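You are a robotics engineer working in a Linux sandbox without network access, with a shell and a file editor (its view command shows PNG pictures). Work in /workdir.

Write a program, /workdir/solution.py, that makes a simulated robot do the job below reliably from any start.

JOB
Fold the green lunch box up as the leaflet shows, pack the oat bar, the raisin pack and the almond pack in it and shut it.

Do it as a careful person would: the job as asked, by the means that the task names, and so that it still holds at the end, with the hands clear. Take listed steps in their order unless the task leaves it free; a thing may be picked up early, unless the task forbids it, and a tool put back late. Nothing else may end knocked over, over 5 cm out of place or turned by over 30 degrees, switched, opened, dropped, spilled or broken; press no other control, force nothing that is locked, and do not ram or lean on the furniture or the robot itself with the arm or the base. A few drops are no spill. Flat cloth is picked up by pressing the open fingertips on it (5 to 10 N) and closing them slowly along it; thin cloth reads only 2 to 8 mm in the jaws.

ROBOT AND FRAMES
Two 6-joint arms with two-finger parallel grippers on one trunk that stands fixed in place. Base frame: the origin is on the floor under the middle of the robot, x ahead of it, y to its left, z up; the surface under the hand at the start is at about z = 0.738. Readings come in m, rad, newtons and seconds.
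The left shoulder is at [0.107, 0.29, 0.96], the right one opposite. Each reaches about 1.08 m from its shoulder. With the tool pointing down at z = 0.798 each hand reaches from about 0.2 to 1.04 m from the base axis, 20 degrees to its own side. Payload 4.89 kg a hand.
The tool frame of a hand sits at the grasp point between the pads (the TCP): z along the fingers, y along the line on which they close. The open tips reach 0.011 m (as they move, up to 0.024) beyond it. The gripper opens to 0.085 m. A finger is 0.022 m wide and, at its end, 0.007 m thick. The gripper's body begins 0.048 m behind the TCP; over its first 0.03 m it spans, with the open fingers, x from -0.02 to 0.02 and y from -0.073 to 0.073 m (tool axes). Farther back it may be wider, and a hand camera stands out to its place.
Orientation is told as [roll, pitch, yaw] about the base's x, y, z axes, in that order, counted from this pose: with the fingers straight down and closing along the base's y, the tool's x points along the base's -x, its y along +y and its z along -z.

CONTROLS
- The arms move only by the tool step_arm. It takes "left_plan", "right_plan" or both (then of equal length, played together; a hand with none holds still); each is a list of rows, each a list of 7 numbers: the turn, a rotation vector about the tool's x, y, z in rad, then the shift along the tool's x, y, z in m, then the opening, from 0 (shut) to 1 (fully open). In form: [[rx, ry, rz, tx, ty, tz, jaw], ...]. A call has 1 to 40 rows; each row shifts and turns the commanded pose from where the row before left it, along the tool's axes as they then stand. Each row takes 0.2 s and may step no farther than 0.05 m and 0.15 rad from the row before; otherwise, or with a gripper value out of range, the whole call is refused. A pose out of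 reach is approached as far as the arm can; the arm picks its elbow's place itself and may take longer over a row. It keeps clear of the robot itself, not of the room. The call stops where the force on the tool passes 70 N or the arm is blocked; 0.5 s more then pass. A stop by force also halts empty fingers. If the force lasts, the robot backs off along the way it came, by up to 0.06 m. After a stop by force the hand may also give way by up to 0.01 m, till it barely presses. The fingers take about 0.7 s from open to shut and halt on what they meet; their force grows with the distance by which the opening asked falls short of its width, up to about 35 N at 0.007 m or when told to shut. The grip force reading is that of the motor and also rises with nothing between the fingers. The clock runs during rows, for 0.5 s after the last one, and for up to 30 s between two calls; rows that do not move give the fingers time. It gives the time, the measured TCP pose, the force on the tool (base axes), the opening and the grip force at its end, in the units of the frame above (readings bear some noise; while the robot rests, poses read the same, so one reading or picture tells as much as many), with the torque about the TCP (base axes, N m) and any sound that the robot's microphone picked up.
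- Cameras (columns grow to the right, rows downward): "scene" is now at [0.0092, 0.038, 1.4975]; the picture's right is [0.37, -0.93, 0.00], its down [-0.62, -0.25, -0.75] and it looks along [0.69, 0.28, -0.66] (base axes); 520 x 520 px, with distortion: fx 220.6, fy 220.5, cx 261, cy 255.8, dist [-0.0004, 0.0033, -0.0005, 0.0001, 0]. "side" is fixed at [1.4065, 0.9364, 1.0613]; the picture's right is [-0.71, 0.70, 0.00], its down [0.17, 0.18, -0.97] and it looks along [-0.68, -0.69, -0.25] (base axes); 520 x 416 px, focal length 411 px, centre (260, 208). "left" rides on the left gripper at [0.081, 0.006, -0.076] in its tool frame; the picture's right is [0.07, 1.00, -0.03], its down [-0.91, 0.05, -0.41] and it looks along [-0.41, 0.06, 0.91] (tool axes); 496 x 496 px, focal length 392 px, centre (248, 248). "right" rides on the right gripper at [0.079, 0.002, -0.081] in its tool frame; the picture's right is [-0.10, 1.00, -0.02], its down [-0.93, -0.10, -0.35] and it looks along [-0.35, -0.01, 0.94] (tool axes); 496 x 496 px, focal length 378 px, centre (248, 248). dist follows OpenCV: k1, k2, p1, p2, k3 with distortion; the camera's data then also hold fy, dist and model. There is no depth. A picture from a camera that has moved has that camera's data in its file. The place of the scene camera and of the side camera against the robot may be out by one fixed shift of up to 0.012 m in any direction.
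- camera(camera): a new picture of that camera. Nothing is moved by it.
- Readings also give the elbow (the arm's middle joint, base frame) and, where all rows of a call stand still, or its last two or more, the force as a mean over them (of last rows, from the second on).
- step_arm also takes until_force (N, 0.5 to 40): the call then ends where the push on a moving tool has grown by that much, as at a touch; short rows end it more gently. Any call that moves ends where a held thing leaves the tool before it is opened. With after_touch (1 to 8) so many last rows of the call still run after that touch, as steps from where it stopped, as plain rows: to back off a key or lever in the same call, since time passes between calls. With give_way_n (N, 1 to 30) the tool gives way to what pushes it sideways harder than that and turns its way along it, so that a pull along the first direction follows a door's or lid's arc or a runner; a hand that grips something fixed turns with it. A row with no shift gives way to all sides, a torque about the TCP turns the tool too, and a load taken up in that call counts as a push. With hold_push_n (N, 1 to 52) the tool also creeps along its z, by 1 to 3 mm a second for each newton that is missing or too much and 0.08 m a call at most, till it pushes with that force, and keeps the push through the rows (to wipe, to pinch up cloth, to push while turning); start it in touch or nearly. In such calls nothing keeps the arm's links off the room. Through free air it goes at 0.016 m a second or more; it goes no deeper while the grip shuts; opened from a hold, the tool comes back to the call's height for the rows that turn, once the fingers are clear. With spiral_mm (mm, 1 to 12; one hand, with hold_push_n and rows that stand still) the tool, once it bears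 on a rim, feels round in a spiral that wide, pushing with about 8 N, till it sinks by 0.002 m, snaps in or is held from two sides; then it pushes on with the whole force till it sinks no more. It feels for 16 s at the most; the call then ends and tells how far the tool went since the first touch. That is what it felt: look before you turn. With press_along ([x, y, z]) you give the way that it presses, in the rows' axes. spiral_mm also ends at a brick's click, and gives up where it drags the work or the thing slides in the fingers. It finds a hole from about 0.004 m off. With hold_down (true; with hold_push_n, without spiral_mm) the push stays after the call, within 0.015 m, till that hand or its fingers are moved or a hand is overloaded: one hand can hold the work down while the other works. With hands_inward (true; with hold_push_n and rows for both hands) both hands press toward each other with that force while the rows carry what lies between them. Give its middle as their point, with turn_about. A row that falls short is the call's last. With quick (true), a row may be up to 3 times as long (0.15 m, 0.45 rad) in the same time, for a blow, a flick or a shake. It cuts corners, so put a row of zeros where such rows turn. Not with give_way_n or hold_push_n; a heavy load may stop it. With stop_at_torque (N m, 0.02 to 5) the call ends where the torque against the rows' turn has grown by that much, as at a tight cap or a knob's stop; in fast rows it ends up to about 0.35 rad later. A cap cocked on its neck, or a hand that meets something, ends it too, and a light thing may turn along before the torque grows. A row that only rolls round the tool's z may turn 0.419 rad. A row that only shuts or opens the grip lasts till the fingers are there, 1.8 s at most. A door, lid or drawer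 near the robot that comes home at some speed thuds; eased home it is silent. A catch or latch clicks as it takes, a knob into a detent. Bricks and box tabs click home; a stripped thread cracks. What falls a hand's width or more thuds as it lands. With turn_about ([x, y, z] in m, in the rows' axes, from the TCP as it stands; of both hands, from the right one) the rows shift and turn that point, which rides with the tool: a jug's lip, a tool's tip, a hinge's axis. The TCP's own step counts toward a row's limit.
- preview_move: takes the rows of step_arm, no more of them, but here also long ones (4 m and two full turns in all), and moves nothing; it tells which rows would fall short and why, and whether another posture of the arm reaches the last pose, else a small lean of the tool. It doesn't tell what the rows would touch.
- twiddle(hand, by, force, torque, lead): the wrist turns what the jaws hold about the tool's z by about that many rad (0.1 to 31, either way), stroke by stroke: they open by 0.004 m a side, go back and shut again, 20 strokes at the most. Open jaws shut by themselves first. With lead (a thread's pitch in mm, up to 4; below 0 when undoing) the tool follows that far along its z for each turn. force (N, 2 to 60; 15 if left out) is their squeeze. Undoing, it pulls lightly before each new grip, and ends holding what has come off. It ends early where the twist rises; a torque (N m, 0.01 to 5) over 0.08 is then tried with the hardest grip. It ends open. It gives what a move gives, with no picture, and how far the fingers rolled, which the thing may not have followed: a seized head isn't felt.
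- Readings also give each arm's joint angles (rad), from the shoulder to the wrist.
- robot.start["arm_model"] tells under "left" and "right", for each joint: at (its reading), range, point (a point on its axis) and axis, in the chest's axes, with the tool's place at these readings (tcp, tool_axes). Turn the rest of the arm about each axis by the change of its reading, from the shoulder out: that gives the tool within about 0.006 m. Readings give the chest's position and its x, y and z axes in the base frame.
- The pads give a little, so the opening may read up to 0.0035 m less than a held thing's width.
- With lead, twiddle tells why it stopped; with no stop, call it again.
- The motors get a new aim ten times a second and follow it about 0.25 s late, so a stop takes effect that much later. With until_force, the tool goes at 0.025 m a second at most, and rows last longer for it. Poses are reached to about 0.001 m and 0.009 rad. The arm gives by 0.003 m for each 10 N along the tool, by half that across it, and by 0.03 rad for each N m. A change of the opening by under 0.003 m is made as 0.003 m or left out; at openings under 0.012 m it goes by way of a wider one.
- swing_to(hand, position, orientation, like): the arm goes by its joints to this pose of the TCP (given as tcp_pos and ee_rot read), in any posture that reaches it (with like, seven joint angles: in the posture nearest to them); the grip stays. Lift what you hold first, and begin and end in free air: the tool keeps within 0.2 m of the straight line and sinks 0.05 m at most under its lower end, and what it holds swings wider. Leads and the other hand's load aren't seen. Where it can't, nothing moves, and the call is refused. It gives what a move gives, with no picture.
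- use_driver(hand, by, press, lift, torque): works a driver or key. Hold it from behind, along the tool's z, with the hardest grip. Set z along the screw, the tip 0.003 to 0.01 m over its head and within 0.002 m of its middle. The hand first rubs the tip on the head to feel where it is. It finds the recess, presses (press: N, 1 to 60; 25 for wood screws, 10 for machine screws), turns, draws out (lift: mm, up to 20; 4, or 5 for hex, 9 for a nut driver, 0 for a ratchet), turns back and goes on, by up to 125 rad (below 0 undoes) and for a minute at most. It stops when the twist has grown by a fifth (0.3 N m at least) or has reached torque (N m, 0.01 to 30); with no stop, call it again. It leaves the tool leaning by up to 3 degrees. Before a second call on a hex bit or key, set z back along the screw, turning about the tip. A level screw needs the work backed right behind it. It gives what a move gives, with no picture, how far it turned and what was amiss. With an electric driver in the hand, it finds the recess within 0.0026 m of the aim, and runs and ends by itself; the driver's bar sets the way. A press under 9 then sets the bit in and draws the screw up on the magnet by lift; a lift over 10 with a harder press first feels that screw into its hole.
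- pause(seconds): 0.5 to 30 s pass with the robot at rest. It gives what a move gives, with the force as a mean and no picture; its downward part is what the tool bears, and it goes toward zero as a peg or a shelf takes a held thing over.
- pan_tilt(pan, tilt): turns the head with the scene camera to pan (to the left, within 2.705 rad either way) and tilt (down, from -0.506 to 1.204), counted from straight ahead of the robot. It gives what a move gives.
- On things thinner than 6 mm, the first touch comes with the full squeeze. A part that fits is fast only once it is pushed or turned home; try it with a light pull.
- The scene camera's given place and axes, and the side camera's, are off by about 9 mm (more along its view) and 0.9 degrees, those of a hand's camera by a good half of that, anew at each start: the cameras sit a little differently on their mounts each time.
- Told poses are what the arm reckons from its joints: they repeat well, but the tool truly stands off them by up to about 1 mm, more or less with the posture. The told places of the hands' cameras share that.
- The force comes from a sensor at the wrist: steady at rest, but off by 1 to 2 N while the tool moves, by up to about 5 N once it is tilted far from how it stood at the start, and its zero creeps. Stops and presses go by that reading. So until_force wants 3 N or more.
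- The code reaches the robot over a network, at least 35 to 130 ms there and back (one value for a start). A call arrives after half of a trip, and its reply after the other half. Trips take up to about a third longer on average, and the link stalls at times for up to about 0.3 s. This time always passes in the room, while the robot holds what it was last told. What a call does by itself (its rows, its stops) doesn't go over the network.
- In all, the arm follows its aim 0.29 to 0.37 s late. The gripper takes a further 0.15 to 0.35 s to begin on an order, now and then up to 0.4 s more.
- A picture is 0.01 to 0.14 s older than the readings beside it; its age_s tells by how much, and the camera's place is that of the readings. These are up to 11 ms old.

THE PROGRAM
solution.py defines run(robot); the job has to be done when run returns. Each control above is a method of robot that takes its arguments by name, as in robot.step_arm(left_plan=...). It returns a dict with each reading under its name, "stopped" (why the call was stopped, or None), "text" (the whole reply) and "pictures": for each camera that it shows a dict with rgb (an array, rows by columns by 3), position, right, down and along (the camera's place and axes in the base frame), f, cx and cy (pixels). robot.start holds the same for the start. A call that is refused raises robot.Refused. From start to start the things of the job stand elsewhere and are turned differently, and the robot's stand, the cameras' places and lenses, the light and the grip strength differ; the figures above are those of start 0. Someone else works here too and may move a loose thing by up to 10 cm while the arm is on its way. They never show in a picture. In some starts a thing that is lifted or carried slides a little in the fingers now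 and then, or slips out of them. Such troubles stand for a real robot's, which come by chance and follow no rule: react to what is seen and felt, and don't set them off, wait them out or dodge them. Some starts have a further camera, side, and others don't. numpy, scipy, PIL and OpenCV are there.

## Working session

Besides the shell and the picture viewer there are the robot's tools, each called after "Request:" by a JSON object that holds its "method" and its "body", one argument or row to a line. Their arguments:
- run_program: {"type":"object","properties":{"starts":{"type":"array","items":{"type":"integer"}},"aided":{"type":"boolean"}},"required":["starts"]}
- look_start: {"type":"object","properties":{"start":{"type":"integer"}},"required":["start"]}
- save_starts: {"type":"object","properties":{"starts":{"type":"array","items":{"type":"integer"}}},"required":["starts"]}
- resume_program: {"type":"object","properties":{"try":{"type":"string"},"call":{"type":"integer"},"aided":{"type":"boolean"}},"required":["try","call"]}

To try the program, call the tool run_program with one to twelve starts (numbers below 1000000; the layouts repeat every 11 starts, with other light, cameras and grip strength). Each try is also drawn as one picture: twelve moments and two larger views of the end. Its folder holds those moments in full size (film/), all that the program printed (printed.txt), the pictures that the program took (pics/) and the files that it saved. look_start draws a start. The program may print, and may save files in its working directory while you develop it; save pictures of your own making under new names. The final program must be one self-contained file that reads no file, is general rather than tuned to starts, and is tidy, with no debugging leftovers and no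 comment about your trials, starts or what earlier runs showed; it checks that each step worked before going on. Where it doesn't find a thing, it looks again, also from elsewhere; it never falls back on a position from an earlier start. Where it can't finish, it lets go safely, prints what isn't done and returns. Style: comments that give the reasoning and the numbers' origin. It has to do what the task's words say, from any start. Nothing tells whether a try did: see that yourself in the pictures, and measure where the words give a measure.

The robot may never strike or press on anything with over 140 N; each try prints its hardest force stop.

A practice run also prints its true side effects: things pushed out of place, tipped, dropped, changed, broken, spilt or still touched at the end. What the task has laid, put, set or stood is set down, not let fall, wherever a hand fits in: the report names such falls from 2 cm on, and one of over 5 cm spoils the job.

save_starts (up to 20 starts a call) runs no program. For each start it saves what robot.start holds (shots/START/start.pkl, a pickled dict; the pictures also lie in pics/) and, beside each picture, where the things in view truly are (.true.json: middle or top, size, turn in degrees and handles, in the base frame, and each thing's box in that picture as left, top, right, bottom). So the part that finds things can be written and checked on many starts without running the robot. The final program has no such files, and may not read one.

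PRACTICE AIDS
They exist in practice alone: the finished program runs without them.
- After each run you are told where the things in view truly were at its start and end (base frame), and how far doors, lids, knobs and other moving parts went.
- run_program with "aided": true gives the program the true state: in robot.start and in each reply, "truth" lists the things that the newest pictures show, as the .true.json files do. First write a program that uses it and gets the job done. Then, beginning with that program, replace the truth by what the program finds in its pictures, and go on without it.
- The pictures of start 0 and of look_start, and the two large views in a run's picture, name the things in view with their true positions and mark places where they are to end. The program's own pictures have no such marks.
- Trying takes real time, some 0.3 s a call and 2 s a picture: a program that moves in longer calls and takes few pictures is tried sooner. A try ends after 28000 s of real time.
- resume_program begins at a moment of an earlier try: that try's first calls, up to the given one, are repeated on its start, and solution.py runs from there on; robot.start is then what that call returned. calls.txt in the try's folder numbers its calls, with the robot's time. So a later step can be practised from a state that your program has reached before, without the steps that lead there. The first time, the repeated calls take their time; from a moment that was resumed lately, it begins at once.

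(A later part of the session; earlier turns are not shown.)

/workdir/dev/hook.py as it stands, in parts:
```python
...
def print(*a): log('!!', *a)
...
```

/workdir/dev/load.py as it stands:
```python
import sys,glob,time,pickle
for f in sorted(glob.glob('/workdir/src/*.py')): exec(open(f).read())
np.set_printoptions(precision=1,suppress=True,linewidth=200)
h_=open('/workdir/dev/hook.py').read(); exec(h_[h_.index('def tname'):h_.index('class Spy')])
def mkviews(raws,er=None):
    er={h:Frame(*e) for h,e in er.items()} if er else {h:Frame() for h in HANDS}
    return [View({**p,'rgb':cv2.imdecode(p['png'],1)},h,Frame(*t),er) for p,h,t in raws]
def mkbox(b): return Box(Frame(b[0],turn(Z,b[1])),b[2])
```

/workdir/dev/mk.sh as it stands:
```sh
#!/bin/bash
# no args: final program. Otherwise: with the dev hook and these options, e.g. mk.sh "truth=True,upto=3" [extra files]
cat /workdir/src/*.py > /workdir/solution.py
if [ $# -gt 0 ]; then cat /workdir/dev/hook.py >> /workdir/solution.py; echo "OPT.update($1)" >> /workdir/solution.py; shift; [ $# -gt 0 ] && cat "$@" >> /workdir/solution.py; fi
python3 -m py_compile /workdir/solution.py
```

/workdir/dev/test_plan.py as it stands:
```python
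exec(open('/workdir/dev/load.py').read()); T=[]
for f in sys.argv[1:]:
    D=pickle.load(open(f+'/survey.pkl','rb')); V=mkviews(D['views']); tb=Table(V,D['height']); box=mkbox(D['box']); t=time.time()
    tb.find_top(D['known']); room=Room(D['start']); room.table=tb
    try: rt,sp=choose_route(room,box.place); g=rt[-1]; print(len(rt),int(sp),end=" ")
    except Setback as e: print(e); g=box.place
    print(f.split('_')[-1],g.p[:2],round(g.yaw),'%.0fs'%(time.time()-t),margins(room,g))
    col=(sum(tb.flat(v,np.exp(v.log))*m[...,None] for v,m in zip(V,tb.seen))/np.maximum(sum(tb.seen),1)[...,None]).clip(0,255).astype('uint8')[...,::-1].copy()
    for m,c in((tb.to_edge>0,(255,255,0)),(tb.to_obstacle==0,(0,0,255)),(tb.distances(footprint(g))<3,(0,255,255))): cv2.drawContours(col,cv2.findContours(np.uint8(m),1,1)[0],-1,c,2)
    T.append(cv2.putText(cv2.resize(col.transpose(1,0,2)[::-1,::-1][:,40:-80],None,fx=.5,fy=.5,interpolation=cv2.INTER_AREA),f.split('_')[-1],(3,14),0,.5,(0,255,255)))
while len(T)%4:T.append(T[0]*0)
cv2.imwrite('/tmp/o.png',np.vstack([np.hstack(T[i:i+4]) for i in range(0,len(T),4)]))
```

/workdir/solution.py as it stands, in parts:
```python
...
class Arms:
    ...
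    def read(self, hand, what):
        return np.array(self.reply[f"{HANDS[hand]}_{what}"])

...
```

```bash
cd /workdir && dev/mk.sh && python3 - <<'E'
import ast,re
s=open('solution.py').read(); t=ast.parse(s)
names=[n.name for n in ast.walk(t) if isinstance(n,(ast.FunctionDef,ast.ClassDef))]+[a.asname or a.name for n in ast.walk(t) if isinstance(n,(ast.Import,ast.ImportFrom)) for a in n.names]+[x.id for n in t.body if isinstance(n,ast.Assign) for x in ast.walk(n.targets[0]) if isinstance(x,ast.Name)]
print('unused',[n for n in names if len(re.findall(r'\b'+n+r'\b',s))<2 and not n.startswith('__')])
for f in ast.walk(t):
    if isinstance(f,ast.FunctionDef):
        st={x.id for x in ast.walk(f) if isinstance(x,ast.Name) and isinstance(x.ctx,ast.Store)}|{a.arg for a in f.args.args}; ld={x.id for x in ast.walk(f) if isinstance(x,ast.Name) and isinstance(x.ctx,ast.Load)}
        if st-ld-{'_','self'}: print(f.name,st-ld-{'_','self'})
print(re.findall(r'.*(?:truth|open\(|pickle|layout|start \d|tries|try \d).*',s))
E
python3 dev/dry.py 10 runs/055_start1{01,02,03,04,05,06,07,08,09,10} | cut -c1-200; python3 dev/test_plan.py runs/063_start1{23,24,29} | cut -c1-170; md5sum solution.py
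```

```text
unused []
[]
start101 [ 540. -192.] -70 
start102 [ 540. -216.] -65 
start103 [528.  48.] -115 
start104 [576.  12.] -110 
start105 [564.   0.] -110 
start106 [576. -48.] -105 
start107 [552. 156.] -110 
start108 [564. -48.] -105 
start109 [540.   0.] -75 
start110 [540. -24.] -100 
3 29 start123 [ 540. -192.] -70 11s ear:57,37 side:57,57 roll:30,56 wing:57,56 flap:-55,37 back:-53,50 push:-41,29 front:16,57 lid:50,27 tuck:42,57 look:57,57,53,57
3 13 start124 [ 516. -204.] -70 5s ear:41,13 side:58,58 roll:28,53 wing:16,58 flap:-55,36 back:-55,58 push:-55,54 front:13,35 lid:41,25 tuck:40,58 look:58,58,58,58
2 24 start129 [528. 108.] -110 6s ear:26,49 side:57,57 roll:57,48 wing:57,24 flap:24,-55 back:27,-55 push:26,-55 front:57,33 lid:38,57 tuck:57,57 look:57,57,51,57
1e0b8b038e97dd437d3e44afbb107ad6  solution.py
```

Request:
{"method": "run_program", "body": {
  "starts": [140,141,142,143,144,145,146,147,148,149,150,156],
  "aided": false
}}

```text
start 140: the program ran to its end; ended at 1615 s after 600 calls; force stops 0; side effects: none; picture: runs/064_start140/film.png
truly, at the start (base frame, m): green lunch box middle [0.769, 0.359, 0.732], turned -143.0 degrees; oat bar middle [0.643, 0.081, 0.738], turned 9.0 degrees; green lunch box inside top [0.771, 0.356, 0.734], turned -143.0 degrees; raisin pack middle [1.047, 0.438, 0.738], turned -19.0 degrees; almond pack middle [0.865, 0.653, 0.738], turned -110.0 degrees; bagged loaf middle [0.736, -0.21, 0.894], turned -115.0 degrees; green lunch box right front ear middle [0.632, 0.358, 0.732], turned to 0.0 degrees (shut 90.0, open 0.0); green lunch box right inner wall middle [0.624, 0.252, 0.732], turned to -0.0 degrees (shut 90.0, open 0.0); green lunch box right wall top middle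 [0.649, 0.27, 0.732], turned to -0.0 degrees (shut 90.0, open 0.0); green lunch box right back ear middle [0.727, 0.229, 0.732], turned to -0.0 degrees (shut 90.0, open 0.0); green lunch box right lid wing middle [0.785, 0.17, 0.732], turned to 0.0 degrees (shut 90.0, open 0.0); green lunch box front wall middle [0.72, 0.425, 0.732], turned to -0.0 degrees (shut 90.0, open 0.0); green lunch box right outer wall middle [0.673, 0.289, 0.732], turned to 0.0 degrees (shut 90.0, open 0.0)
truly, at the end (base frame, m): green lunch box middle [0.52, 0.11, 0.732], turned -109.0 degrees; oat bar middle [0.524, 0.118, 0.757], turned 42.0 degrees; green lunch box inside top [0.524, 0.108, 0.734], turned -109.0 degrees; raisin pack middle [0.513, 0.078, 0.741], turned -18.0 degrees; almond pack middle [0.533, 0.139, 0.741], turned 161.0 degrees; green lunch box left wall top middle [0.548, 0.193, 0.787], turned to 89.6 degrees (shut 90.0, open 0.0); green lunch box left front ear middle [0.519, 0.203, 0.759], turned to 89.5 degrees (shut 90.0, open 0.0); green lunch box left lid wing middle [0.546, 0.184, 0.765], turned to 92.7 degrees (shut 90.0, open 0.0); green lunch box left outer wall middle [0.55, 0.196, 0.76], turned to 89.5 degrees (shut 90.0, open 0.0); green lunch box left inner wall middle [0.547, 0.189, 0.76], turned to 89.6 degrees (shut 90.0, open 0.0); green lunch box lid middle [0.52, 0.11, 0.785], turned to 91.0 degrees (shut 90.0, open 0.0); bagged loaf middle [0.739, -0.216, 0.894], turned -111.0 degrees; green lunch box front wall middle [0.469, 0.127, 0.759], turned to 89.2 degrees (shut 90.0, open 0.0); green lunch box tuck flap middle [0.471, 0.126, 0.759], turned to 88.6 degrees (shut 90.0, open 0.0); green lunch box left back ear middle [0.577, 0.183,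 0.758], turned to 89.5 degrees (shut 90.0, open 0.0)
truly, parts that move: green lunch box right front ear turns from 90 (shut) to 0 (open) degrees: 0 at the start, -8.1 to 144.7 on the way, 89.5 at the end; green lunch box right inner wall turns from 90 (shut) to 0 (open) degrees: -0 at the start, -0 to 109.3 on the way, 88 at the end; green lunch box right wall top turns from 90 (shut) to 0 (open) degrees: -0 at the start, -0 to 98.4 on the way, 91.2 at the end; green lunch box right back ear turns from 90 (shut) to 0 (open) degrees: -0 at the start, -22 to 140.4 on the way, 89.5 at the end; green lunch box right lid wing turns from 90 (shut) to 0 (open) degrees: 0 at the start, 0 to 169.1 on the way, 93.5 at the end; green lunch box front wall turns from 90 (shut) to 0 (open) degrees: -0 at the start, -0 to 138.6 on the way, 89.2 at the end; green lunch box right outer wall turns from 90 (shut) to 0 (open) degrees: 0 at the start, 0 to 90.5 on the way, 89.5 at the end; green lunch box back wall turns from 90 (shut) to 0 (open) degrees: -0 at the start, -0 to 145.6 on the way, 91.3 at the end
set the oat bar aside: the oat bar has been moved
set the oat bar aside: the fingers shut without the oat bar
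pack the raisin pack: it slipped out of the fingers

start 141: the program ran to its end; ended at 1630 s after 604 calls; force stops 0; side effects: none; picture: runs/064_start141/film.png
truly, at the start (base frame, m): green lunch box middle [0.783, 0.165, 0.736], turned -157.0 degrees; oat bar middle [1.022, 0.145, 0.743], turned 20.0 degrees; green lunch box inside top [0.784, 0.162, 0.738], turned -157.0 degrees; raisin pack middle [0.553, 0.0, 0.742], turned 170.0 degrees; almond pack middle [1.034, 0.311, 0.743], turned -87.0 degrees; green lunch box right lid wing middle [0.753, -0.023, 0.736], turned to 0.0 degrees (shut 90.0, open 0.0); green lunch box right back ear middle [0.711, 0.049, 0.736], turned to -0.0 degrees (shut 90.0, open 0.0); green lunch box right inner wall middle [0.617, 0.096, 0.736], turned to -0.0 degrees (shut 90.0, open 0.0); green lunch box right wall top middle [0.645, 0.108, 0.736], turned to -0.0 degrees (shut 90.0, open 0.0); green lunch box right front ear middle [0.65, 0.197, 0.736], turned to 0.0 degrees (shut 90.0, open 0.0); green lunch box right outer wall middle [0.674, 0.12, 0.736], turned to 0.0 degrees (shut 90.0, open 0.0); green lunch box tuck flap middle [0.874, -0.054, 0.736], turned to 0.0 degrees (shut 90.0, open 0.0); green lunch box lid middle [0.845, 0.016, 0.736], turned to 0.0 degrees (shut 90.0, open 0.0); green lunch box front wall middle [0.752, 0.24, 0.736], turned to -0.0 degrees (shut 90.0, open 0.0); green lunch box back wall middle [0.814, 0.09, 0.736], turned to -0.0 degrees (shut 90.0, open 0.0)
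truly, at the end (base frame, m): green lunch box middle [0.566, -0.047, 0.736], turned -111.0 degrees; oat bar middle [0.566, -0.048, 0.762], turned -81.0 degrees; green lunch box inside top [0.57, -0.049, 0.738], turned -111.0 degrees; raisin pack middle [0.56, -0.078, 0.745], turned 159.0 degrees; almond pack middle [0.58, -0.016, 0.746], turned -22.0 degrees; green lunch box right wall top middle [0.534, -0.129, 0.791], turned to 91.3 degrees (shut 90.0, open 0.0); green lunch box right outer wall middle [0.533, -0.132, 0.764], turned to 89.5 degrees (shut 90.0, open 0.0); green lunch box right front ear middle [0.506, -0.118, 0.763], turned to 89.5 degrees (shut 90.0, open 0.0); green lunch box right lid wing middle [0.538, -0.12, 0.769], turned to 95.2 degrees (shut 90.0, open 0.0); green lunch box right inner wall middle [0.536, -0.126, 0.764], turned to 87.9 degrees (shut 90.0, open 0.0); green lunch box right back ear middle [0.562, -0.14, 0.762], turned to 89.5 degrees (shut 90.0, open 0.0)
truly, parts that move: green lunch box right lid wing turns from 90 (shut) to 0 (open) degrees: 0 at the start, 0 to 172 on the way, 95.2 at the end; green lunch box right back ear turns from 90 (shut) to 0 (open) degrees: -0 at the start, -25.6 to 139.1 on the way, 89.5 at the end; green lunch box right inner wall turns from 90 (shut) to 0 (open) degrees: -0 at the start, -0 to 109.5 on the way, 87.9 at the end; green lunch box right wall top turns from 90 (shut) to 0 (open) degrees: -0 at the start, -0 to 98.5 on the way, 91.3 at the end; green lunch box right front ear turns from 90 (shut) to 0 (open) degrees: 0 at the start, -9.8 to 142.8 on the way, 89.5 at the end; green lunch box right outer wall turns from 90 (shut) to 0 (open) degrees: 0 at the start, 0 to 90.5 on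 the way, 89.5 at the end; green lunch box tuck flap turns from 90 (shut) to 0 (open) degrees: 0 at the start, 0 to 115.1 on the way, 88.3 at the end; green lunch box lid turns from 90 (shut) to 0 (open) degrees: 0 at the start, -12.6 to 91.2 on the way, 91.2 at the end

start 142: the program ran to its end; ended at 129 s after 70 calls; force stops 0; side effects: none; picture: runs/064_start142/film.png
truly, at the start (base frame, m): green lunch box middle [0.734, 0.398, 0.741], turned -106.0 degrees; oat bar middle [0.906, 0.584, 0.747], turned 79.0 degrees; green lunch box inside top [0.738, 0.397, 0.742], turned -106.0 degrees; raisin pack middle [1.115, 0.498, 0.747], turned 68.0 degrees; almond pack middle [0.585, 0.069, 0.747], turned -93.0 degrees; green lunch box front wall middle [0.656, 0.42, 0.74], turned to -0.0 degrees (shut 90.0, open 0.0); green lunch box right front ear middle [0.627, 0.313, 0.741], turned to 0.0 degrees (shut 90.0, open 0.0); green lunch box left front ear middle [0.688, 0.526, 0.74], turned to 0.0 degrees (shut 90.0, open 0.0); green lunch box right inner wall middle [0.685, 0.225, 0.741], turned to -0.0 degrees (shut 90.0, open 0.0)
truly, at the end (base frame, m): green lunch box middle [0.734, 0.398, 0.741], turned -106.0 degrees; oat bar middle [0.906, 0.584, 0.747], turned 79.0 degrees; green lunch box inside top [0.738, 0.397, 0.742], turned -106.0 degrees; raisin pack middle [1.115, 0.498, 0.747], turned 68.0 degrees; almond pack middle [0.585, 0.069, 0.747], turned -93.0 degrees; green lunch box right front ear middle [0.627, 0.313, 0.741], turned to 0.0 degrees (shut 90.0, open 0.0); green lunch box front wall middle [0.656, 0.42, 0.741], turned to 0.0 degrees (shut 90.0, open 0.0)
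truly, parts that move: green lunch box front wall turns from 90 (shut) to 0 (open) degrees: -0 at the start, -0 to -0 on the way, 0 at the end; green lunch box right front ear turns from 90 (shut) to 0 (open) degrees: 0 at the start, 0 to 0 on the way, 0 at the end; green lunch box left front ear turns from 90 (shut) to 0 (open) degrees: 0 at the start, 0 to 0 on the way, -0 at the end; green lunch box right inner wall turns from 90 (shut) to 0 (open) degrees: -0 at the start, -0 to -0 on the way, -0 at the end; green lunch box back wall turns from 90 (shut) to 0 (open) degrees: -0 at the start, -0 to -0 on the way, 0 at the end; green lunch box left outer wall turns from 90 (shut) to 0 (open) degrees: 0 at the start, 0 to 0 on the way, 0 at the end; green lunch box right outer wall turns from 90 (shut) to 0 (open) degrees: 0 at the start, 0 to 0 on the way, 0 at the end; green lunch box left back ear turns from 90 (shut) to 0 (open) degrees: 0 at the start, 0 to 0 on the way, 0 at the end
Giving up, as the raisin pack is nowhere to be seen. Not done: look over the table, lay the blank out, fold the front and back wall up, fold the ears in, raise the side walls, roll the inner walls in, fold the lid's wings and flap, pack the snacks, shut the lid.

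start 143: the program ran to its end; ended at 1671 s after 615 calls; force stops 0; side effects: none; picture: runs/064_start143/film.png
truly, at the start (base frame, m): green lunch box middle [0.788, 0.311, 0.739], turned -148.0 degrees; oat bar middle [1.1, 0.37, 0.746], turned -80.0 degrees; green lunch box inside top [0.79, 0.307, 0.741], turned -148.0 degrees; raisin pack middle [0.569, 0.049, 0.745], turned 63.0 degrees; almond pack middle [0.989, 0.563, 0.745], turned -96.0 degrees; green lunch box right front ear middle [0.652, 0.32, 0.739], turned to 0.0 degrees (shut 90.0, open 0.0); green lunch box front wall middle [0.745, 0.379, 0.739], turned to -0.0 degrees (shut 90.0, open 0.0); green lunch box left front ear middle [0.84, 0.437, 0.739], turned to 0.0 degrees (shut 90.0, open 0.0); green lunch box right inner wall middle [0.636, 0.215, 0.739], turned to -0.0 degrees (shut 90.0, open 0.0); green lunch box right outer wall middle [0.688, 0.248, 0.739], turned to 0.0 degrees (shut 90.0, open 0.0); green lunch box right wall top middle [0.662, 0.231, 0.739], turned to -0.0 degrees (shut 90.0, open 0.0); green lunch box right lid wing middle [0.79, 0.12, 0.739], turned to 0.0 degrees (shut 90.0, open 0.0); green lunch box right back ear middle [0.737, 0.184, 0.739], turned to -0.0 degrees (shut 90.0, open 0.0); green lunch box left outer wall middle [0.889, 0.373, 0.739], turned to 0.0 degrees (shut 90.0, open 0.0)
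truly, at the end (base frame, m): green lunch box middle [0.53, -0.026, 0.739], turned -105.0 degrees; oat bar middle [0.531, -0.032, 0.764], turned -74.0 degrees; green lunch box inside top [0.533, -0.027, 0.741], turned -105.0 degrees; raisin pack middle [0.527, -0.056, 0.748], turned -14.0 degrees; almond pack middle [0.544, 0.004, 0.748], turned 165.0 degrees; green lunch box right wall top middle [0.507, -0.111, 0.794], turned to 88.4 degrees (shut 90.0, open 0.0); green lunch box right outer wall middle [0.507, -0.114, 0.767], turned to 89.5 degrees (shut 90.0, open 0.0); green lunch box right front ear middle [0.478, -0.103, 0.766], turned to 89.5 degrees (shut 90.0, open 0.0); green lunch box right lid wing middle [0.51, -0.101, 0.772], turned to 94.9 degrees (shut 90.0, open 0.0); green lunch box right inner wall middle [0.508, -0.107, 0.767], turned to 90.8 degrees (shut 90.0, open 0.0); green lunch box right back ear middle [0.536, -0.118, 0.765], turned to 89.5 degrees (shut 90.0, open 0.0); green lunch box left wall top middle [0.552, 0.059, 0.794], turned to 91.7 degrees (shut 90.0, open 0.0)
truly, parts that move: green lunch box right front ear turns from 90 (shut) to 0 (open) degrees: 0 at the start, -6.5 to 152 on the way, 89.5 at the end; green lunch box front wall turns from 90 (shut) to 0 (open) degrees: -0 at the start, -0 to 137.8 on the way, 89.1 at the end; green lunch box left front ear turns from 90 (shut) to 0 (open) degrees: 0 at the start, -6.5 to 141.7 on the way, 89.5 at the end; green lunch box right inner wall turns from 90 (shut) to 0 (open) degrees: -0 at the start, -0 to 109.9 on the way, 90.8 at the end; green lunch box right outer wall turns from 90 (shut) to 0 (open) degrees: 0 at the start, 0 to 90.5 on the way, 89.5 at the end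; green lunch box right wall top turns from 90 (shut) to 0 (open) degrees: -0 at the start, -0 to 98.1 on the way, 88.4 at the end; green lunch box right lid wing turns from 90 (shut) to 0 (open) degrees: 0 at the start, 0 to 172 on the way, 94.9 at the end; green lunch box right back ear turns from 90 (shut) to 0 (open) degrees: -0 at the start, -23.3 to 140.9 on the way, 89.5 at the end
pack the almond pack: it slipped out of the fingers

start 144: the program ran to its end; ended at 1758 s after 662 calls; force stops 0; side effects: none; picture: runs/064_start144/film.png
truly, at the start (base frame, m): green lunch box middle [0.735, 0.367, 0.738], turned -155.0 degrees; oat bar middle [0.895, 0.695, 0.744], turned 116.0 degrees; green lunch box inside top [0.737, 0.363, 0.739], turned -155.0 degrees; raisin pack middle [0.979, 0.481, 0.745], turned -92.0 degrees; almond pack middle [0.448, 0.119, 0.744], turned 104.0 degrees; green lunch box right lid wing middle [0.713, 0.178, 0.738], turned to 0.0 degrees (shut 90.0, open 0.0); green lunch box right back ear middle [0.668, 0.248, 0.738], turned to -0.0 degrees (shut 90.0, open 0.0); green lunch box right inner wall middle [0.572, 0.292, 0.738], turned to -0.0 degrees (shut 90.0, open 0.0); green lunch box right wall top middle [0.6, 0.305, 0.738], turned to -0.0 degrees (shut 90.0, open 0.0); green lunch box right outer wall middle [0.628, 0.317, 0.738], turned to 0.0 degrees (shut 90.0, open 0.0); green lunch box right front ear middle [0.601, 0.393, 0.738], turned to 0.0 degrees (shut 90.0, open 0.0); green lunch box tuck flap middle [0.834, 0.151, 0.738], turned to 0.0 degrees (shut 90.0, open 0.0); green lunch box lid middle [0.803, 0.22, 0.738], turned to 0.0 degrees (shut 90.0, open 0.0); green lunch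 box front wall middle [0.702, 0.441, 0.738], turned to -0.0 degrees (shut 90.0, open 0.0); green lunch box back wall middle [0.769, 0.293, 0.738], turned to -0.0 degrees (shut 90.0, open 0.0); green lunch box left front ear middle [0.803, 0.486, 0.738], turned to 0.0 degrees (shut 90.0, open 0.0)
truly, at the end (base frame, m): green lunch box middle [0.518, 0.002, 0.738], turned -86.0 degrees; oat bar middle [0.521, -0.004, 0.763], turned 124.0 degrees; green lunch box inside top [0.522, 0.002, 0.739], turned -86.0 degrees; raisin pack middle [0.519, -0.028, 0.748], turned -176.0 degrees; almond pack middle [0.504, 0.037, 0.747], turned -177.0 degrees; green lunch box left wall top middle [0.511, 0.089, 0.793], turned to 91.2 degrees (shut 90.0, open 0.0); green lunch box right wall top middle [0.525, -0.085, 0.793], turned to 90.6 degrees (shut 90.0, open 0.0); green lunch box left front ear middle [0.48, 0.087, 0.764], turned to 89.5 degrees (shut 90.0, open 0.0); green lunch box left outer wall middle [0.511, 0.093, 0.765], turned to 89.5 degrees (shut 90.0, open 0.0); green lunch box right front ear middle [0.494, -0.088, 0.764], turned to 89.5 degrees (shut 90.0, open 0.0); green lunch box left lid wing middle [0.512, 0.08, 0.771], turned to 93.7 degrees (shut 90.0, open 0.0); green lunch box left inner wall middle [0.511, 0.086, 0.766], turned to 88.0 degrees (shut 90.0, open 0.0); green lunch box right outer wall middle [0.525, -0.089, 0.765], turned to 89.5 degrees (shut 90.0, open 0.0); green lunch box right lid wing middle [0.524, -0.076, 0.771], turned to 95.1 degrees (shut 90.0, open 0.0); green lunch box right inner wall middle [0.524, -0.082, 0.766], turned to 88.7 degrees (shut 90.0, open 0.0); green lunch box left back ear middle [0.541, 0.092, 0.763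], turned to 89.5 degrees (shut 90.0, open 0.0)
truly, parts that move: green lunch box right lid wing turns from 90 (shut) to 0 (open) degrees: 0 at the start, 0 to 172 on the way, 95.1 at the end; green lunch box right back ear turns from 90 (shut) to 0 (open) degrees: -0 at the start, -24.2 to 144 on the way, 89.5 at the end; green lunch box right inner wall turns from 90 (shut) to 0 (open) degrees: -0 at the start, -0 to 108.6 on the way, 88.7 at the end; green lunch box right wall top turns from 90 (shut) to 0 (open) degrees: -0 at the start, -0 to 99.1 on the way, 90.6 at the end; green lunch box right outer wall turns from 90 (shut) to 0 (open) degrees: 0 at the start, 0 to 90.4 on the way, 89.5 at the end; green lunch box right front ear turns from 90 (shut) to 0 (open) degrees: 0 at the start, -7.1 to 151.2 on the way, 89.5 at the end; green lunch box tuck flap turns from 90 (shut) to 0 (open) degrees: 0 at the start, 0 to 115.3 on the way, 88.4 at the end; green lunch box lid turns from 90 (shut) to 0 (open) degrees: 0 at the start, -12.7 to 91.1 on the way, 91.1 at the end
set the almond pack aside: it slipped out of the fingers
pack the almond pack: it slipped out of the fingers
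pack the almond pack: it slipped out of the fingers
pack the almond pack: it slipped out of the fingers

start 145: the program ran to its end; ended at 1758 s after 667 calls; force stops 0; side effects: none; picture: runs/064_start145/film.png
truly, at the start (base frame, m): green lunch box middle [0.748, -0.289, 0.735], turned 14.0 degrees; oat bar middle [0.508, -0.226, 0.741], turned 10.0 degrees; green lunch box inside top [0.747, -0.285, 0.736], turned 14.0 degrees; raisin pack middle [1.031, -0.336, 0.741], turned -141.0 degrees; almond pack middle [0.48, -0.329, 0.74], turned -47.0 degrees; green lunch box left front ear middle [0.659, -0.393, 0.735], turned to 0.0 degrees (shut 90.0, open 0.0); green lunch box left inner wall middle [0.573, -0.332, 0.735], turned to -0.0 degrees (shut 90.0, open 0.0); green lunch box left wall top middle [0.603, -0.324, 0.735], turned to -0.0 degrees (shut 90.0, open 0.0); green lunch box left outer wall middle [0.633, -0.317, 0.735], turned to 0.0 degrees (shut 90.0, open 0.0); green lunch box tuck flap middle [0.692, -0.058, 0.734], turned to 0.0 degrees (shut 90.0, open 0.0); green lunch box left lid wing middle [0.613, -0.155, 0.734], turned to 0.0 degrees (shut 90.0, open 0.0); green lunch box front wall middle [0.767, -0.368, 0.734], turned to -0.0 degrees (shut 90.0, open 0.0); green lunch box lid middle [0.71, -0.132, 0.734], turned to 0.0 degrees (shut 90.0, open 0.0); green lunch box left back ear middle [0.621, -0.237, 0.734], turned to 0.0 degrees (shut 90.0, open 0.0); green lunch box right lid wing middle [0.806, -0.108, 0.734], turned to 0.0 degrees (shut 90.0, open 0.0)
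truly, at the end (base frame, m): green lunch box middle [0.535, -0.189, 0.734], turned -68.0 degrees; oat bar middle [0.538, -0.194, 0.76], turned -38.0 degrees; green lunch box inside top [0.538, -0.187, 0.736], turned -68.0 degrees; raisin pack middle [0.548, -0.216, 0.744], turned -157.0 degrees; almond pack middle [0.525, -0.158, 0.743], turned 22.0 degrees; green lunch box right wall top middle [0.568, -0.27, 0.789], turned to 90.7 degrees (shut 90.0, open 0.0); green lunch box right front ear middle [0.539, -0.281, 0.761], turned to 89.5 degrees (shut 90.0, open 0.0); green lunch box right lid wing middle [0.564, -0.261, 0.767], turned to 93.6 degrees (shut 90.0, open 0.0); green lunch box right outer wall middle [0.569, -0.273, 0.762], turned to 89.5 degrees (shut 90.0, open 0.0); green lunch box right inner wall middle [0.566, -0.266, 0.762], turned to 88.5 degrees (shut 90.0, open 0.0); green lunch box front wall middle [0.484, -0.209, 0.762], turned to 89.1 degrees (shut 90.0, open 0.0); green lunch box lid middle [0.535, -0.188, 0.787], turned to 91.1 degrees (shut 90.0, open 0.0); green lunch box tuck flap middle [0.487, -0.208, 0.761], turned to 88.4 degrees (shut 90.0, open 0.0); green lunch box right back ear middle [0.595, -0.259, 0.76], turned to 89.5 degrees (shut 90.0, open 0.0); green lunch box left wall top middle [0.502, -0.107, 0.789], turned to 91.2 degrees (shut 90.0, open 0.0); green lunch box back wall middle [0.584, -0.169, 0.762], turned to 91.3 degrees (shut 90.0, open 0.0)
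truly, parts that move: green lunch box left front ear turns from 90 (shut) to 0 (open) degrees: 0 at the start, -7.6 to 142.8 on the way, 89.5 at the end; green lunch box left inner wall turns from 90 (shut) to 0 (open) degrees: -0 at the start, -0 to 109.3 on the way, 88.1 at the end; green lunch box left wall top turns from 90 (shut) to 0 (open) degrees: -0 at the start, -0 to 93.9 on the way, 91.2 at the end; green lunch box left outer wall turns from 90 (shut) to 0 (open) degrees: 0 at the start, 0 to 90.5 on the way, 89.5 at the end; green lunch box tuck flap turns from 90 (shut) to 0 (open) degrees: 0 at the start, 0 to 113.2 on the way, 88.4 at the end; green lunch box left lid wing turns from 90 (shut) to 0 (open) degrees: 0 at the start, -0.4 to 168.4 on the way, 92.5 at the end; green lunch box front wall turns from 90 (shut) to 0 (open) degrees: -0 at the start, -0 to 138.4 on the way, 89.1 at the end; green lunch box lid turns from 90 (shut) to 0 (open) degrees: 0 at the start, -12.3 to 91.2 on the way, 91.1 at the end
pack the almond pack: it slipped out of the fingers
pack the oat bar: it slipped out of the fingers

start 146: the program ran to its end; ended at 1721 s after 651 calls; force stops 0; side effects: none; picture: runs/064_start146/film.png
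truly, at the start (base frame, m): green lunch box middle [0.76, -0.322, 0.737], turned -3.0 degrees; oat bar middle [0.578, -0.046, 0.744], turned 111.0 degrees; green lunch box inside top [0.761, -0.318, 0.739], turned -3.0 degrees; raisin pack middle [0.494, -0.141, 0.744], turned -176.0 degrees; almond pack middle [1.115, -0.377, 0.744], turned 0.0 degrees; green lunch box left inner wall middle [0.581, -0.313, 0.737], turned to -0.0 degrees (shut 90.0, open 0.0); green lunch box left front ear middle [0.646, -0.397, 0.737], turned to 0.0 degrees (shut 90.0, open 0.0); green lunch box left wall top middle [0.611, -0.315, 0.737], turned to -0.0 degrees (shut 90.0, open 0.0); green lunch box left outer wall middle [0.642, -0.316, 0.737], turned to 0.0 degrees (shut 90.0, open 0.0); green lunch box left lid wing middle [0.669, -0.155, 0.737], turned to 0.0 degrees (shut 90.0, open 0.0); green lunch box left back ear middle [0.653, -0.236, 0.737], turned to 0.0 degrees (shut 90.0, open 0.0); green lunch box tuck flap middle [0.772, -0.084, 0.737], turned to 0.0 degrees (shut 90.0, open 0.0); green lunch box front wall middle [0.757, -0.403, 0.737], turned to -0.0 degrees (shut 90.0, open 0.0); green lunch box lid middle [0.768, -0.16, 0.737], turned to 0.0 degrees (shut 90.0, open 0.0); leaflet middle [0.868, 0.122, 0.868], turned 13.0 degrees; green lunch box back wall middle [0.764, -0.24, 0.737], turned to -0.0 degrees (shut 90.0, open 0.0)
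truly, at the end (base frame, m): green lunch box middle [0.517, -0.212, 0.737], turned -65.0 degrees; oat bar middle [0.523, -0.218, 0.764], turned -35.0 degrees; green lunch box inside top [0.521, -0.211, 0.738], turned -65.0 degrees; raisin pack middle [0.506, -0.18, 0.747], turned -155.0 degrees; almond pack middle [0.534, -0.238, 0.747], turned 25.0 degrees; green lunch box right wall top middle [0.555, -0.292, 0.792], turned to 89.7 degrees (shut 90.0, open 0.0); green lunch box right front ear middle [0.527, -0.305, 0.763], turned to 89.5 degrees (shut 90.0, open 0.0); green lunch box right lid wing middle [0.551, -0.283, 0.77], turned to 94.9 degrees (shut 90.0, open 0.0); green lunch box right outer wall middle [0.556, -0.295, 0.765], turned to 89.5 degrees (shut 90.0, open 0.0); green lunch box right inner wall middle [0.553, -0.288, 0.765], turned to 89.6 degrees (shut 90.0, open 0.0); green lunch box lid middle [0.518, -0.212, 0.79], turned to 91.1 degrees (shut 90.0, open 0.0); green lunch box front wall middle [0.468, -0.235, 0.764], turned to 89.2 degrees (shut 90.0, open 0.0); green lunch box tuck flap middle [0.471, -0.234, 0.764], turned to 88.4 degrees (shut 90.0, open 0.0); green lunch box right back ear middle [0.582, -0.279, 0.763], turned to 89.5 degrees (shut 90.0, open 0.0); green lunch box left wall top middle [0.48, -0.133, 0.792], turned to 91.2 degrees (shut 90.0, open 0.0); green lunch box back wall middle [0.566, -0.19, 0.765], turned to 91.3 degrees (shut 90.0, open 0.0)
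truly, parts that move: green lunch box left inner wall turns from 90 (shut) to 0 (open) degrees: -0 at the start, -0 to 109.5 on the way, 88 at the end; green lunch box left front ear turns from 90 (shut) to 0 (open) degrees: 0 at the start, -8.2 to 142.8 on the way, 89.5 at the end; green lunch box left wall top turns from 90 (shut) to 0 (open) degrees: -0 at the start, -0 to 96.3 on the way, 91.2 at the end; green lunch box left outer wall turns from 90 (shut) to 0 (open) degrees: 0 at the start, 0 to 90.5 on the way, 89.5 at the end; green lunch box left lid wing turns from 90 (shut) to 0 (open) degrees: 0 at the start, -0.6 to 172 on the way, 94.7 at the end; green lunch box left back ear turns from 90 (shut) to 0 (open) degrees: 0 at the start, -24.1 to 139.6 on the way, 89.5 at the end; green lunch box tuck flap turns from 90 (shut) to 0 (open) degrees: 0 at the start, 0 to 114.6 on the way, 88.4 at the end; green lunch box front wall turns from 90 (shut) to 0 (open) degrees: -0 at the start, -0 to 138.7 on the way, 89.2 at the end

start 147: the program ran to its end; ended at 1696 s after 637 calls; force stops 0; side effects: lb oats broken; picture: runs/064_start147/film.png
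truly, at the start (base frame, m): green lunch box middle [0.739, 0.381, 0.739], turned -141.0 degrees; oat bar middle [0.623, 0.13, 0.745], turned -39.0 degrees; green lunch box inside top [0.741, 0.378, 0.74], turned -141.0 degrees; raisin pack middle [1.096, 0.502, 0.746], turned 5.0 degrees; almond pack middle [0.843, 0.581, 0.745], turned 169.0 degrees; green lunch box right inner wall middle [0.6, 0.267, 0.739], turned to -0.0 degrees (shut 90.0, open 0.0); green lunch box right front ear middle [0.602, 0.373, 0.739], turned to 0.0 degrees (shut 90.0, open 0.0); green lunch box right wall top middle [0.623, 0.287, 0.739], turned to -0.0 degrees (shut 90.0, open 0.0); green lunch box right back ear middle [0.704, 0.249, 0.739], turned to -0.0 degrees (shut 90.0, open 0.0); green lunch box right outer wall middle [0.647, 0.306, 0.739], turned to 0.0 degrees (shut 90.0, open 0.0); green lunch box right lid wing middle [0.765, 0.192, 0.739], turned to 0.0 degrees (shut 90.0, open 0.0); green lunch box front wall middle [0.687, 0.444, 0.739], turned to -0.0 degrees (shut 90.0, open 0.0)
truly, at the end (base frame, m): green lunch box middle [0.532, -0.023, 0.739], turned -77.0 degrees; oat bar middle [0.535, -0.007, 0.765], turned 73.0 degrees; green lunch box inside top [0.536, -0.022, 0.74], turned -77.0 degrees; raisin pack middle [0.54, -0.05, 0.749], turned 14.0 degrees; almond pack middle [0.529, 0.01, 0.748], turned -168.0 degrees; green lunch box right wall top middle [0.552, -0.108, 0.794], turned to 89.2 degrees (shut 90.0, open 0.0); green lunch box right front ear middle [0.521, -0.115, 0.765], turned to 89.5 degrees (shut 90.0, open 0.0); green lunch box left wall top middle [0.513, 0.063, 0.794], turned to 91.0 degrees (shut 90.0, open 0.0); green lunch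 box right outer wall middle [0.552, -0.112, 0.766], turned to 89.5 degrees (shut 90.0, open 0.0); green lunch box right lid wing middle [0.55, -0.098, 0.771], turned to 95.3 degrees (shut 90.0, open 0.0); green lunch box right inner wall middle [0.551, -0.105, 0.767], turned to 90.1 degrees (shut 90.0, open 0.0)
truly, parts that move: green lunch box right inner wall turns from 90 (shut) to 0 (open) degrees: -0 at the start, -0 to 109.5 on the way, 90.1 at the end; green lunch box right front ear turns from 90 (shut) to 0 (open) degrees: 0 at the start, -8 to 139.2 on the way, 89.5 at the end; green lunch box right wall top turns from 90 (shut) to 0 (open) degrees: -0 at the start, -0 to 98.4 on the way, 89.2 at the end; green lunch box right back ear turns from 90 (shut) to 0 (open) degrees: -0 at the start, -21.3 to 141.2 on the way, 89.5 at the end; green lunch box right outer wall turns from 90 (shut) to 0 (open) degrees: 0 at the start, 0 to 90.4 on the way, 89.5 at the end; green lunch box right lid wing turns from 90 (shut) to 0 (open) degrees: 0 at the start, 0 to 172 on the way, 95.3 at the end; green lunch box front wall turns from 90 (shut) to 0 (open) degrees: -0 at the start, -0 to 138.6 on the way, 89.1 at the end; green lunch box back wall turns from 90 (shut) to 0 (open) degrees: -0 at the start, -0 to 145.3 on the way, 91.3 at the end
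set the almond pack aside: the fingers shut without the almond pack

start 148: the program ran to its end; ended at 1613 s after 592 calls; force stops 0; side effects: none; picture: runs/064_start148/film.png
truly, at the start (base frame, m): green lunch box middle [0.795, 0.272, 0.738], turned -157.0 degrees; oat bar middle [1.002, 0.504, 0.745], turned 103.0 degrees; green lunch box inside top [0.796, 0.268, 0.74], turned -157.0 degrees; raisin pack middle [1.08, 0.343, 0.745], turned 20.0 degrees; almond pack middle [0.543, 0.075, 0.745], turned 142.0 degrees; green lunch box right front ear middle [0.661, 0.303, 0.738], turned to 0.0 degrees (shut 90.0, open 0.0); green lunch box right inner wall middle [0.629, 0.203, 0.738], turned to -0.0 degrees (shut 90.0, open 0.0); green lunch box right wall top middle [0.657, 0.215, 0.738], turned to -0.0 degrees (shut 90.0, open 0.0); green lunch box right outer wall middle [0.685, 0.227, 0.738], turned to 0.0 degrees (shut 90.0, open 0.0); green lunch box right lid wing middle [0.765, 0.084, 0.738], turned to 0.0 degrees (shut 90.0, open 0.0); green lunch box front wall middle [0.764, 0.347, 0.738], turned to -0.0 degrees (shut 90.0, open 0.0); green lunch box right back ear middle [0.723, 0.155, 0.738], turned to -0.0 degrees (shut 90.0, open 0.0); green lunch box tuck flap middle [0.886, 0.052, 0.738], turned to 0.0 degrees (shut 90.0, open 0.0)
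truly, at the end (base frame, m): green lunch box middle [0.556, 0.001, 0.738], turned -113.0 degrees; oat bar middle [0.555, -0.006, 0.764], turned 97.0 degrees; green lunch box inside top [0.56, -0.001, 0.739], turned -113.0 degrees; raisin pack middle [0.547, -0.03, 0.748], turned -23.0 degrees; almond pack middle [0.573, 0.028, 0.748], turned 157.0 degrees; green lunch box right wall top middle [0.522, -0.08, 0.793], turned to 91.3 degrees (shut 90.0, open 0.0); green lunch box right outer wall middle [0.521, -0.083, 0.766], turned to 89.5 degrees (shut 90.0, open 0.0); green lunch box left wall top middle [0.59, 0.082, 0.793], turned to 89.6 degrees (shut 90.0, open 0.0); green lunch box right back ear middle [0.55, -0.091, 0.764], turned to 89.5 degrees (shut 90.0, open 0.0); green lunch box left front ear middle [0.562, 0.094, 0.764], turned to 89.5 degrees (shut 90.0, open 0.0)
truly, parts that move: green lunch box right front ear turns from 90 (shut) to 0 (open) degrees: 0 at the start, -6.9 to 151.2 on the way, 89.5 at the end; green lunch box right inner wall turns from 90 (shut) to 0 (open) degrees: -0 at the start, -0 to 108.7 on the way, 87.9 at the end; green lunch box right wall top turns from 90 (shut) to 0 (open) degrees: -0 at the start, -0 to 98.9 on the way, 91.3 at the end; green lunch box right outer wall turns from 90 (shut) to 0 (open) degrees: 0 at the start, 0 to 90.5 on the way, 89.5 at the end; green lunch box right lid wing turns from 90 (shut) to 0 (open) degrees: 0 at the start, 0 to 171.4 on the way, 94.8 at the end; green lunch box front wall turns from 90 (shut) to 0 (open) degrees: -0 at the start, -0 to 138 on the way, 89.2 at the end; green lunch box right back ear turns from 90 (shut) to 0 (open) degrees: -0 at the start, -21.6 to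 139.4 on the way, 89.5 at the end; green lunch box tuck flap turns from 90 (shut) to 0 (open) degrees: 0 at the start, 0 to 114.2 on the way, 88.3 at the end
pack the raisin pack: the fingers missed the raisin pack

start 149: the program ran to its end; ended at 1594 s after 576 calls; force stops 0; side effects: none; picture: runs/064_start149/film.png
truly, at the start (base frame, m): green lunch box middle [0.747, 0.313, 0.736], turned -113.0 degrees; oat bar middle [0.682, 0.021, 0.742], turned 63.0 degrees; green lunch box inside top [0.751, 0.311, 0.738], turned -113.0 degrees; raisin pack middle [1.116, 0.355, 0.742], turned -32.0 degrees; almond pack middle [0.919, 0.584, 0.743], turned -125.0 degrees; green lunch box right inner wall middle [0.677, 0.147, 0.736], turned to -0.0 degrees (shut 90.0, open 0.0); green lunch box front wall middle [0.672, 0.344, 0.736], turned to -0.0 degrees (shut 90.0, open 0.0); green lunch box left front ear middle [0.716, 0.446, 0.736], turned to 0.0 degrees (shut 90.0, open 0.0); green lunch box right wall top middle [0.689, 0.175, 0.736], turned to -0.0 degrees (shut 90.0, open 0.0); green lunch box right outer wall middle [0.701, 0.203, 0.736], turned to 0.0 degrees (shut 90.0, open 0.0); green lunch box right front ear middle [0.63, 0.241, 0.736], turned to 0.0 degrees (shut 90.0, open 0.0); green lunch box right back ear middle [0.778, 0.179, 0.736], turned to -0.0 degrees (shut 90.0, open 0.0); green lunch box left outer wall middle [0.793, 0.422, 0.736], turned to 0.0 degrees (shut 90.0, open 0.0); green lunch box left wall top middle [0.805, 0.45, 0.736], turned to -0.0 degrees (shut 90.0, open 0.0); green lunch box left inner wall middle [0.817, 0.478, 0.736], turned to -0.0 degrees (shut 90.0, open 0.0); green lunch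 box right lid wing middle [0.858, 0.158, 0.736], turned to 0.0 degrees (shut 90.0, open 0.0)
truly, at the end (base frame, m): green lunch box middle [0.558, 0.025, 0.736], turned -107.0 degrees; oat bar middle [0.567, 0.039, 0.762], turned 44.0 degrees; green lunch box inside top [0.562, 0.024, 0.738], turned -107.0 degrees; raisin pack middle [0.552, -0.006, 0.745], turned -16.0 degrees; almond pack middle [0.57, 0.057, 0.746], turned 163.0 degrees; green lunch box left wall top middle [0.583, 0.109, 0.791], turned to 88.3 degrees (shut 90.0, open 0.0); green lunch box left front ear middle [0.554, 0.118, 0.763], turned to 89.5 degrees (shut 90.0, open 0.0); green lunch box right wall top middle [0.532, -0.059, 0.791], turned to 91.1 degrees (shut 90.0, open 0.0); green lunch box left outer wall middle [0.584, 0.112, 0.764], turned to 89.5 degrees (shut 90.0, open 0.0); green lunch box left lid wing middle [0.581, 0.099, 0.77], turned to 95.4 degrees (shut 90.0, open 0.0); green lunch box left inner wall middle [0.582, 0.105, 0.765], turned to 91.0 degrees (shut 90.0, open 0.0)
truly, parts that move: green lunch box right inner wall turns from 90 (shut) to 0 (open) degrees: -0 at the start, -0 to 109.9 on the way, 88.2 at the end; green lunch box front wall turns from 90 (shut) to 0 (open) degrees: -0 at the start, -0 to 137.7 on the way, 89.2 at the end; green lunch box left front ear turns from 90 (shut) to 0 (open) degrees: 0 at the start, -6.3 to 144.1 on the way, 89.5 at the end; green lunch box right wall top turns from 90 (shut) to 0 (open) degrees: -0 at the start, -0 to 99 on the way, 91.1 at the end; green lunch box right outer wall turns from 90 (shut) to 0 (open) degrees: 0 at the start, 0 to 90.5 on the way, 89.5 at the end; green lunch box right front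 ear turns from 90 (shut) to 0 (open) degrees: 0 at the start, -6.3 to 139.7 on the way, 89.5 at the end; green lunch box right back ear turns from 90 (shut) to 0 (open) degrees: -0 at the start, -21.3 to 140.3 on the way, 89.5 at the end; green lunch box left outer wall turns from 90 (shut) to 0 (open) degrees: 0 at the start, 0 to 90.4 on the way, 89.5 at the end

start 150: the program ran to its end; ended at 1546 s after 586 calls; force stops 0; side effects: none; picture: runs/064_start150/film.png
truly, at the start (base frame, m): green lunch box middle [0.779, 0.308, 0.749], turned -112.0 degrees; oat bar middle [1.02, 0.473, 0.756], turned 14.0 degrees; green lunch box inside top [0.783, 0.306, 0.75], turned -112.0 degrees; raisin pack middle [0.679, -0.115, 0.754], turned -180.0 degrees; almond pack middle [1.061, 0.389, 0.755], turned -12.0 degrees; green lunch box right inner wall middle [0.712, 0.141, 0.749], turned to -0.0 degrees (shut 90.0, open 0.0); green lunch box right wall top middle [0.723, 0.169, 0.749], turned to -0.0 degrees (shut 90.0, open 0.0); green lunch box right front ear middle [0.663, 0.235, 0.748], turned to 0.0 degrees (shut 90.0, open 0.0); green lunch box right outer wall middle [0.735, 0.198, 0.749], turned to 0.0 degrees (shut 90.0, open 0.0); green lunch box left front ear middle [0.746, 0.44, 0.748], turned to 0.0 degrees (shut 90.0, open 0.0); green lunch box right back ear middle [0.812, 0.175, 0.749], turned to -0.0 degrees (shut 90.0, open 0.0); green lunch box front wall middle [0.704, 0.338, 0.748], turned to -0.0 degrees (shut 90.0, open 0.0); green lunch box left wall top middle [0.835, 0.446, 0.749], turned to -0.0 degrees (shut 90.0, open 0.0); green lunch box left outer wall middle [0.824, 0.417, 0.749], turned to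 0.0 degrees (shut 90.0, open 0.0); green lunch box left inner wall middle [0.847, 0.474, 0.749], turned to -0.0 degrees (shut 90.0, open 0.0); green lunch box right lid wing middle [0.893, 0.155, 0.748], turned to 0.0 degrees (shut 90.0, open 0.0)
truly, at the end (base frame, m): green lunch box middle [0.562, -0.043, 0.748], turned -100.0 degrees; oat bar middle [0.561, -0.049, 0.775], turned -70.0 degrees; green lunch box inside top [0.566, -0.044, 0.75], turned -100.0 degrees; raisin pack middle [0.561, -0.073, 0.757], turned 170.0 degrees; almond pack middle [0.567, -0.01, 0.758], turned -10.0 degrees; green lunch box right wall top middle [0.547, -0.129, 0.804], turned to 88.8 degrees (shut 90.0, open 0.0); green lunch box right front ear middle [0.517, -0.124, 0.775], turned to 89.5 degrees (shut 90.0, open 0.0); green lunch box right outer wall middle [0.547, -0.133, 0.776], turned to 89.5 degrees (shut 90.0, open 0.0); green lunch box right lid wing middle [0.549, -0.12, 0.781], turned to 94.9 degrees (shut 90.0, open 0.0); green lunch box right inner wall middle [0.548, -0.126, 0.777], turned to 90.4 degrees (shut 90.0, open 0.0); green lunch box right back ear middle [0.577, -0.134, 0.774], turned to 89.5 degrees (shut 90.0, open 0.0)
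truly, parts that move: green lunch box right inner wall turns from 90 (shut) to 0 (open) degrees: -0 at the start, -0 to 108.8 on the way, 90.4 at the end; green lunch box right wall top turns from 90 (shut) to 0 (open) degrees: -0 at the start, -0 to 98.6 on the way, 88.8 at the end; green lunch box right front ear turns from 90 (shut) to 0 (open) degrees: 0 at the start, -5.9 to 140.9 on the way, 89.5 at the end; green lunch box right outer wall turns from 90 (shut) to 0 (open) degrees: 0 at the start, 0 to 90.5 on the way, 89.5 at the end; green lunch box left front ear turns from 90 (shut) to 0 (open) degrees: 0 at the start, -5.9 to 150.5 on the way, 89.5 at the end; green lunch box right back ear turns from 90 (shut) to 0 (open) degrees: -0 at the start, -20.9 to 141.5 on the way, 89.5 at the end; green lunch box front wall turns from 90 (shut) to 0 (open) degrees: -0 at the start, -0 to 137.5 on the way, 89.1 at the end; green lunch box left wall top turns from 90 (shut) to 0 (open) degrees: -0 at the start, -0 to 94 on the way, 91.1 at the end

start 156: the program ran to its end; ended at 1749 s after 633 calls; force stops 0; side effects: none; picture: runs/064_start156/film.png
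truly, at the start (base frame, m): green lunch box middle [0.748, -0.289, 0.735], turned 14.0 degrees; oat bar middle [0.508, -0.226, 0.741], turned 10.0 degrees; green lunch box inside top [0.747, -0.285, 0.736], turned 14.0 degrees; raisin pack middle [1.031, -0.336, 0.741], turned -141.0 degrees; almond pack middle [0.48, -0.329, 0.74], turned -47.0 degrees; green lunch box left inner wall middle [0.573, -0.332, 0.735], turned to -0.0 degrees (shut 90.0, open 0.0); green lunch box tuck flap middle [0.692, -0.058, 0.734], turned to 0.0 degrees (shut 90.0, open 0.0); green lunch box left lid wing middle [0.613, -0.155, 0.734], turned to 0.0 degrees (shut 90.0, open 0.0); green lunch box left wall top middle [0.603, -0.324, 0.735], turned to -0.0 degrees (shut 90.0, open 0.0); green lunch box left front ear middle [0.659, -0.393, 0.735], turned to 0.0 degrees (shut 90.0, open 0.0); green lunch box lid middle [0.71, -0.132, 0.734], turned to 0.0 degrees (shut 90.0, open 0.0); green lunch box left outer wall middle [0.633, -0.317, 0.735], turned to 0.0 degrees (shut 90.0, open 0.0); green lunch box left back ear middle [0.621, -0.237, 0.734], turned to 0.0 degrees (shut 90.0, open 0.0); green lunch box back wall middle [0.728, -0.21, 0.734], turned to -0.0 degrees (shut 90.0, open 0.0); green lunch box right lid wing middle [0.806, -0.108, 0.734], turned to 0.0 degrees (shut 90.0, open 0.0); green lunch box front wall middle [0.767, -0.368, 0.734], turned to -0.0 degrees (shut 90.0, open 0.0)
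truly, at the end (base frame, m): green lunch box middle [0.548, -0.222, 0.734], turned -70.0 degrees; oat bar middle [0.553, -0.229, 0.76], turned -40.0 degrees; green lunch box inside top [0.552, -0.22, 0.736], turned -70.0 degrees; raisin pack middle [0.563, -0.251, 0.744], turned -160.0 degrees; almond pack middle [0.542, -0.19, 0.743], turned 20.0 degrees; green lunch box right wall top middle [0.578, -0.304, 0.789], turned to 91.0 degrees (shut 90.0, open 0.0); green lunch box right front ear middle [0.549, -0.314, 0.761], turned to 89.5 degrees (shut 90.0, open 0.0); green lunch box right lid wing middle [0.574, -0.295, 0.768], turned to 95.6 degrees (shut 90.0, open 0.0); green lunch box right outer wall middle [0.579, -0.307, 0.762], turned to 89.5 degrees (shut 90.0, open 0.0); green lunch box right inner wall middle [0.576, -0.301, 0.762], turned to 88.2 degrees (shut 90.0, open 0.0); green lunch box front wall middle [0.497, -0.24, 0.762], turned to 89.2 degrees (shut 90.0, open 0.0); green lunch box tuck flap middle [0.5, -0.239, 0.762], turned to 89.0 degrees (shut 90.0, open 0.0); green lunch box lid middle [0.548, -0.221, 0.788], turned to 90.6 degrees (shut 90.0, open 0.0); green lunch box right back ear middle [0.606, -0.294, 0.76], turned to 89.5 degrees (shut 90.0, open 0.0); green lunch box left wall top middle [0.519, -0.139, 0.789], turned to 91.1 degrees (shut 90.0, open 0.0)
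truly, parts that move: green lunch box left inner wall turns from 90 (shut) to 0 (open) degrees: -0 at the start, -0 to 109.7 on the way, 88.1 at the end; green lunch box tuck flap turns from 90 (shut) to 0 (open) degrees: 0 at the start, 0 to 113.6 on the way, 89 at the end; green lunch box left lid wing turns from 90 (shut) to 0 (open) degrees: 0 at the start, 0 to 171.9 on the way, 95 at the end; green lunch box left wall top turns from 90 (shut) to 0 (open) degrees: -0 at the start, -0 to 95 on the way, 91.1 at the end; green lunch box left front ear turns from 90 (shut) to 0 (open) degrees: 0 at the start, -6 to 141.2 on the way, 89.5 at the end; green lunch box lid turns from 90 (shut) to 0 (open) degrees: 0 at the start, -13.1 to 90.6 on the way, 90.6 at the end; green lunch box left outer wall turns from 90 (shut) to 0 (open) degrees: 0 at the start, 0 to 90.5 on the way, 89.5 at the end; green lunch box left back ear turns from 90 (shut) to 0 (open) degrees: 0 at the start, -23.2 to 141.8 on the way, 89.5 at the end
pack the raisin pack: the fingers missed the raisin pack
```

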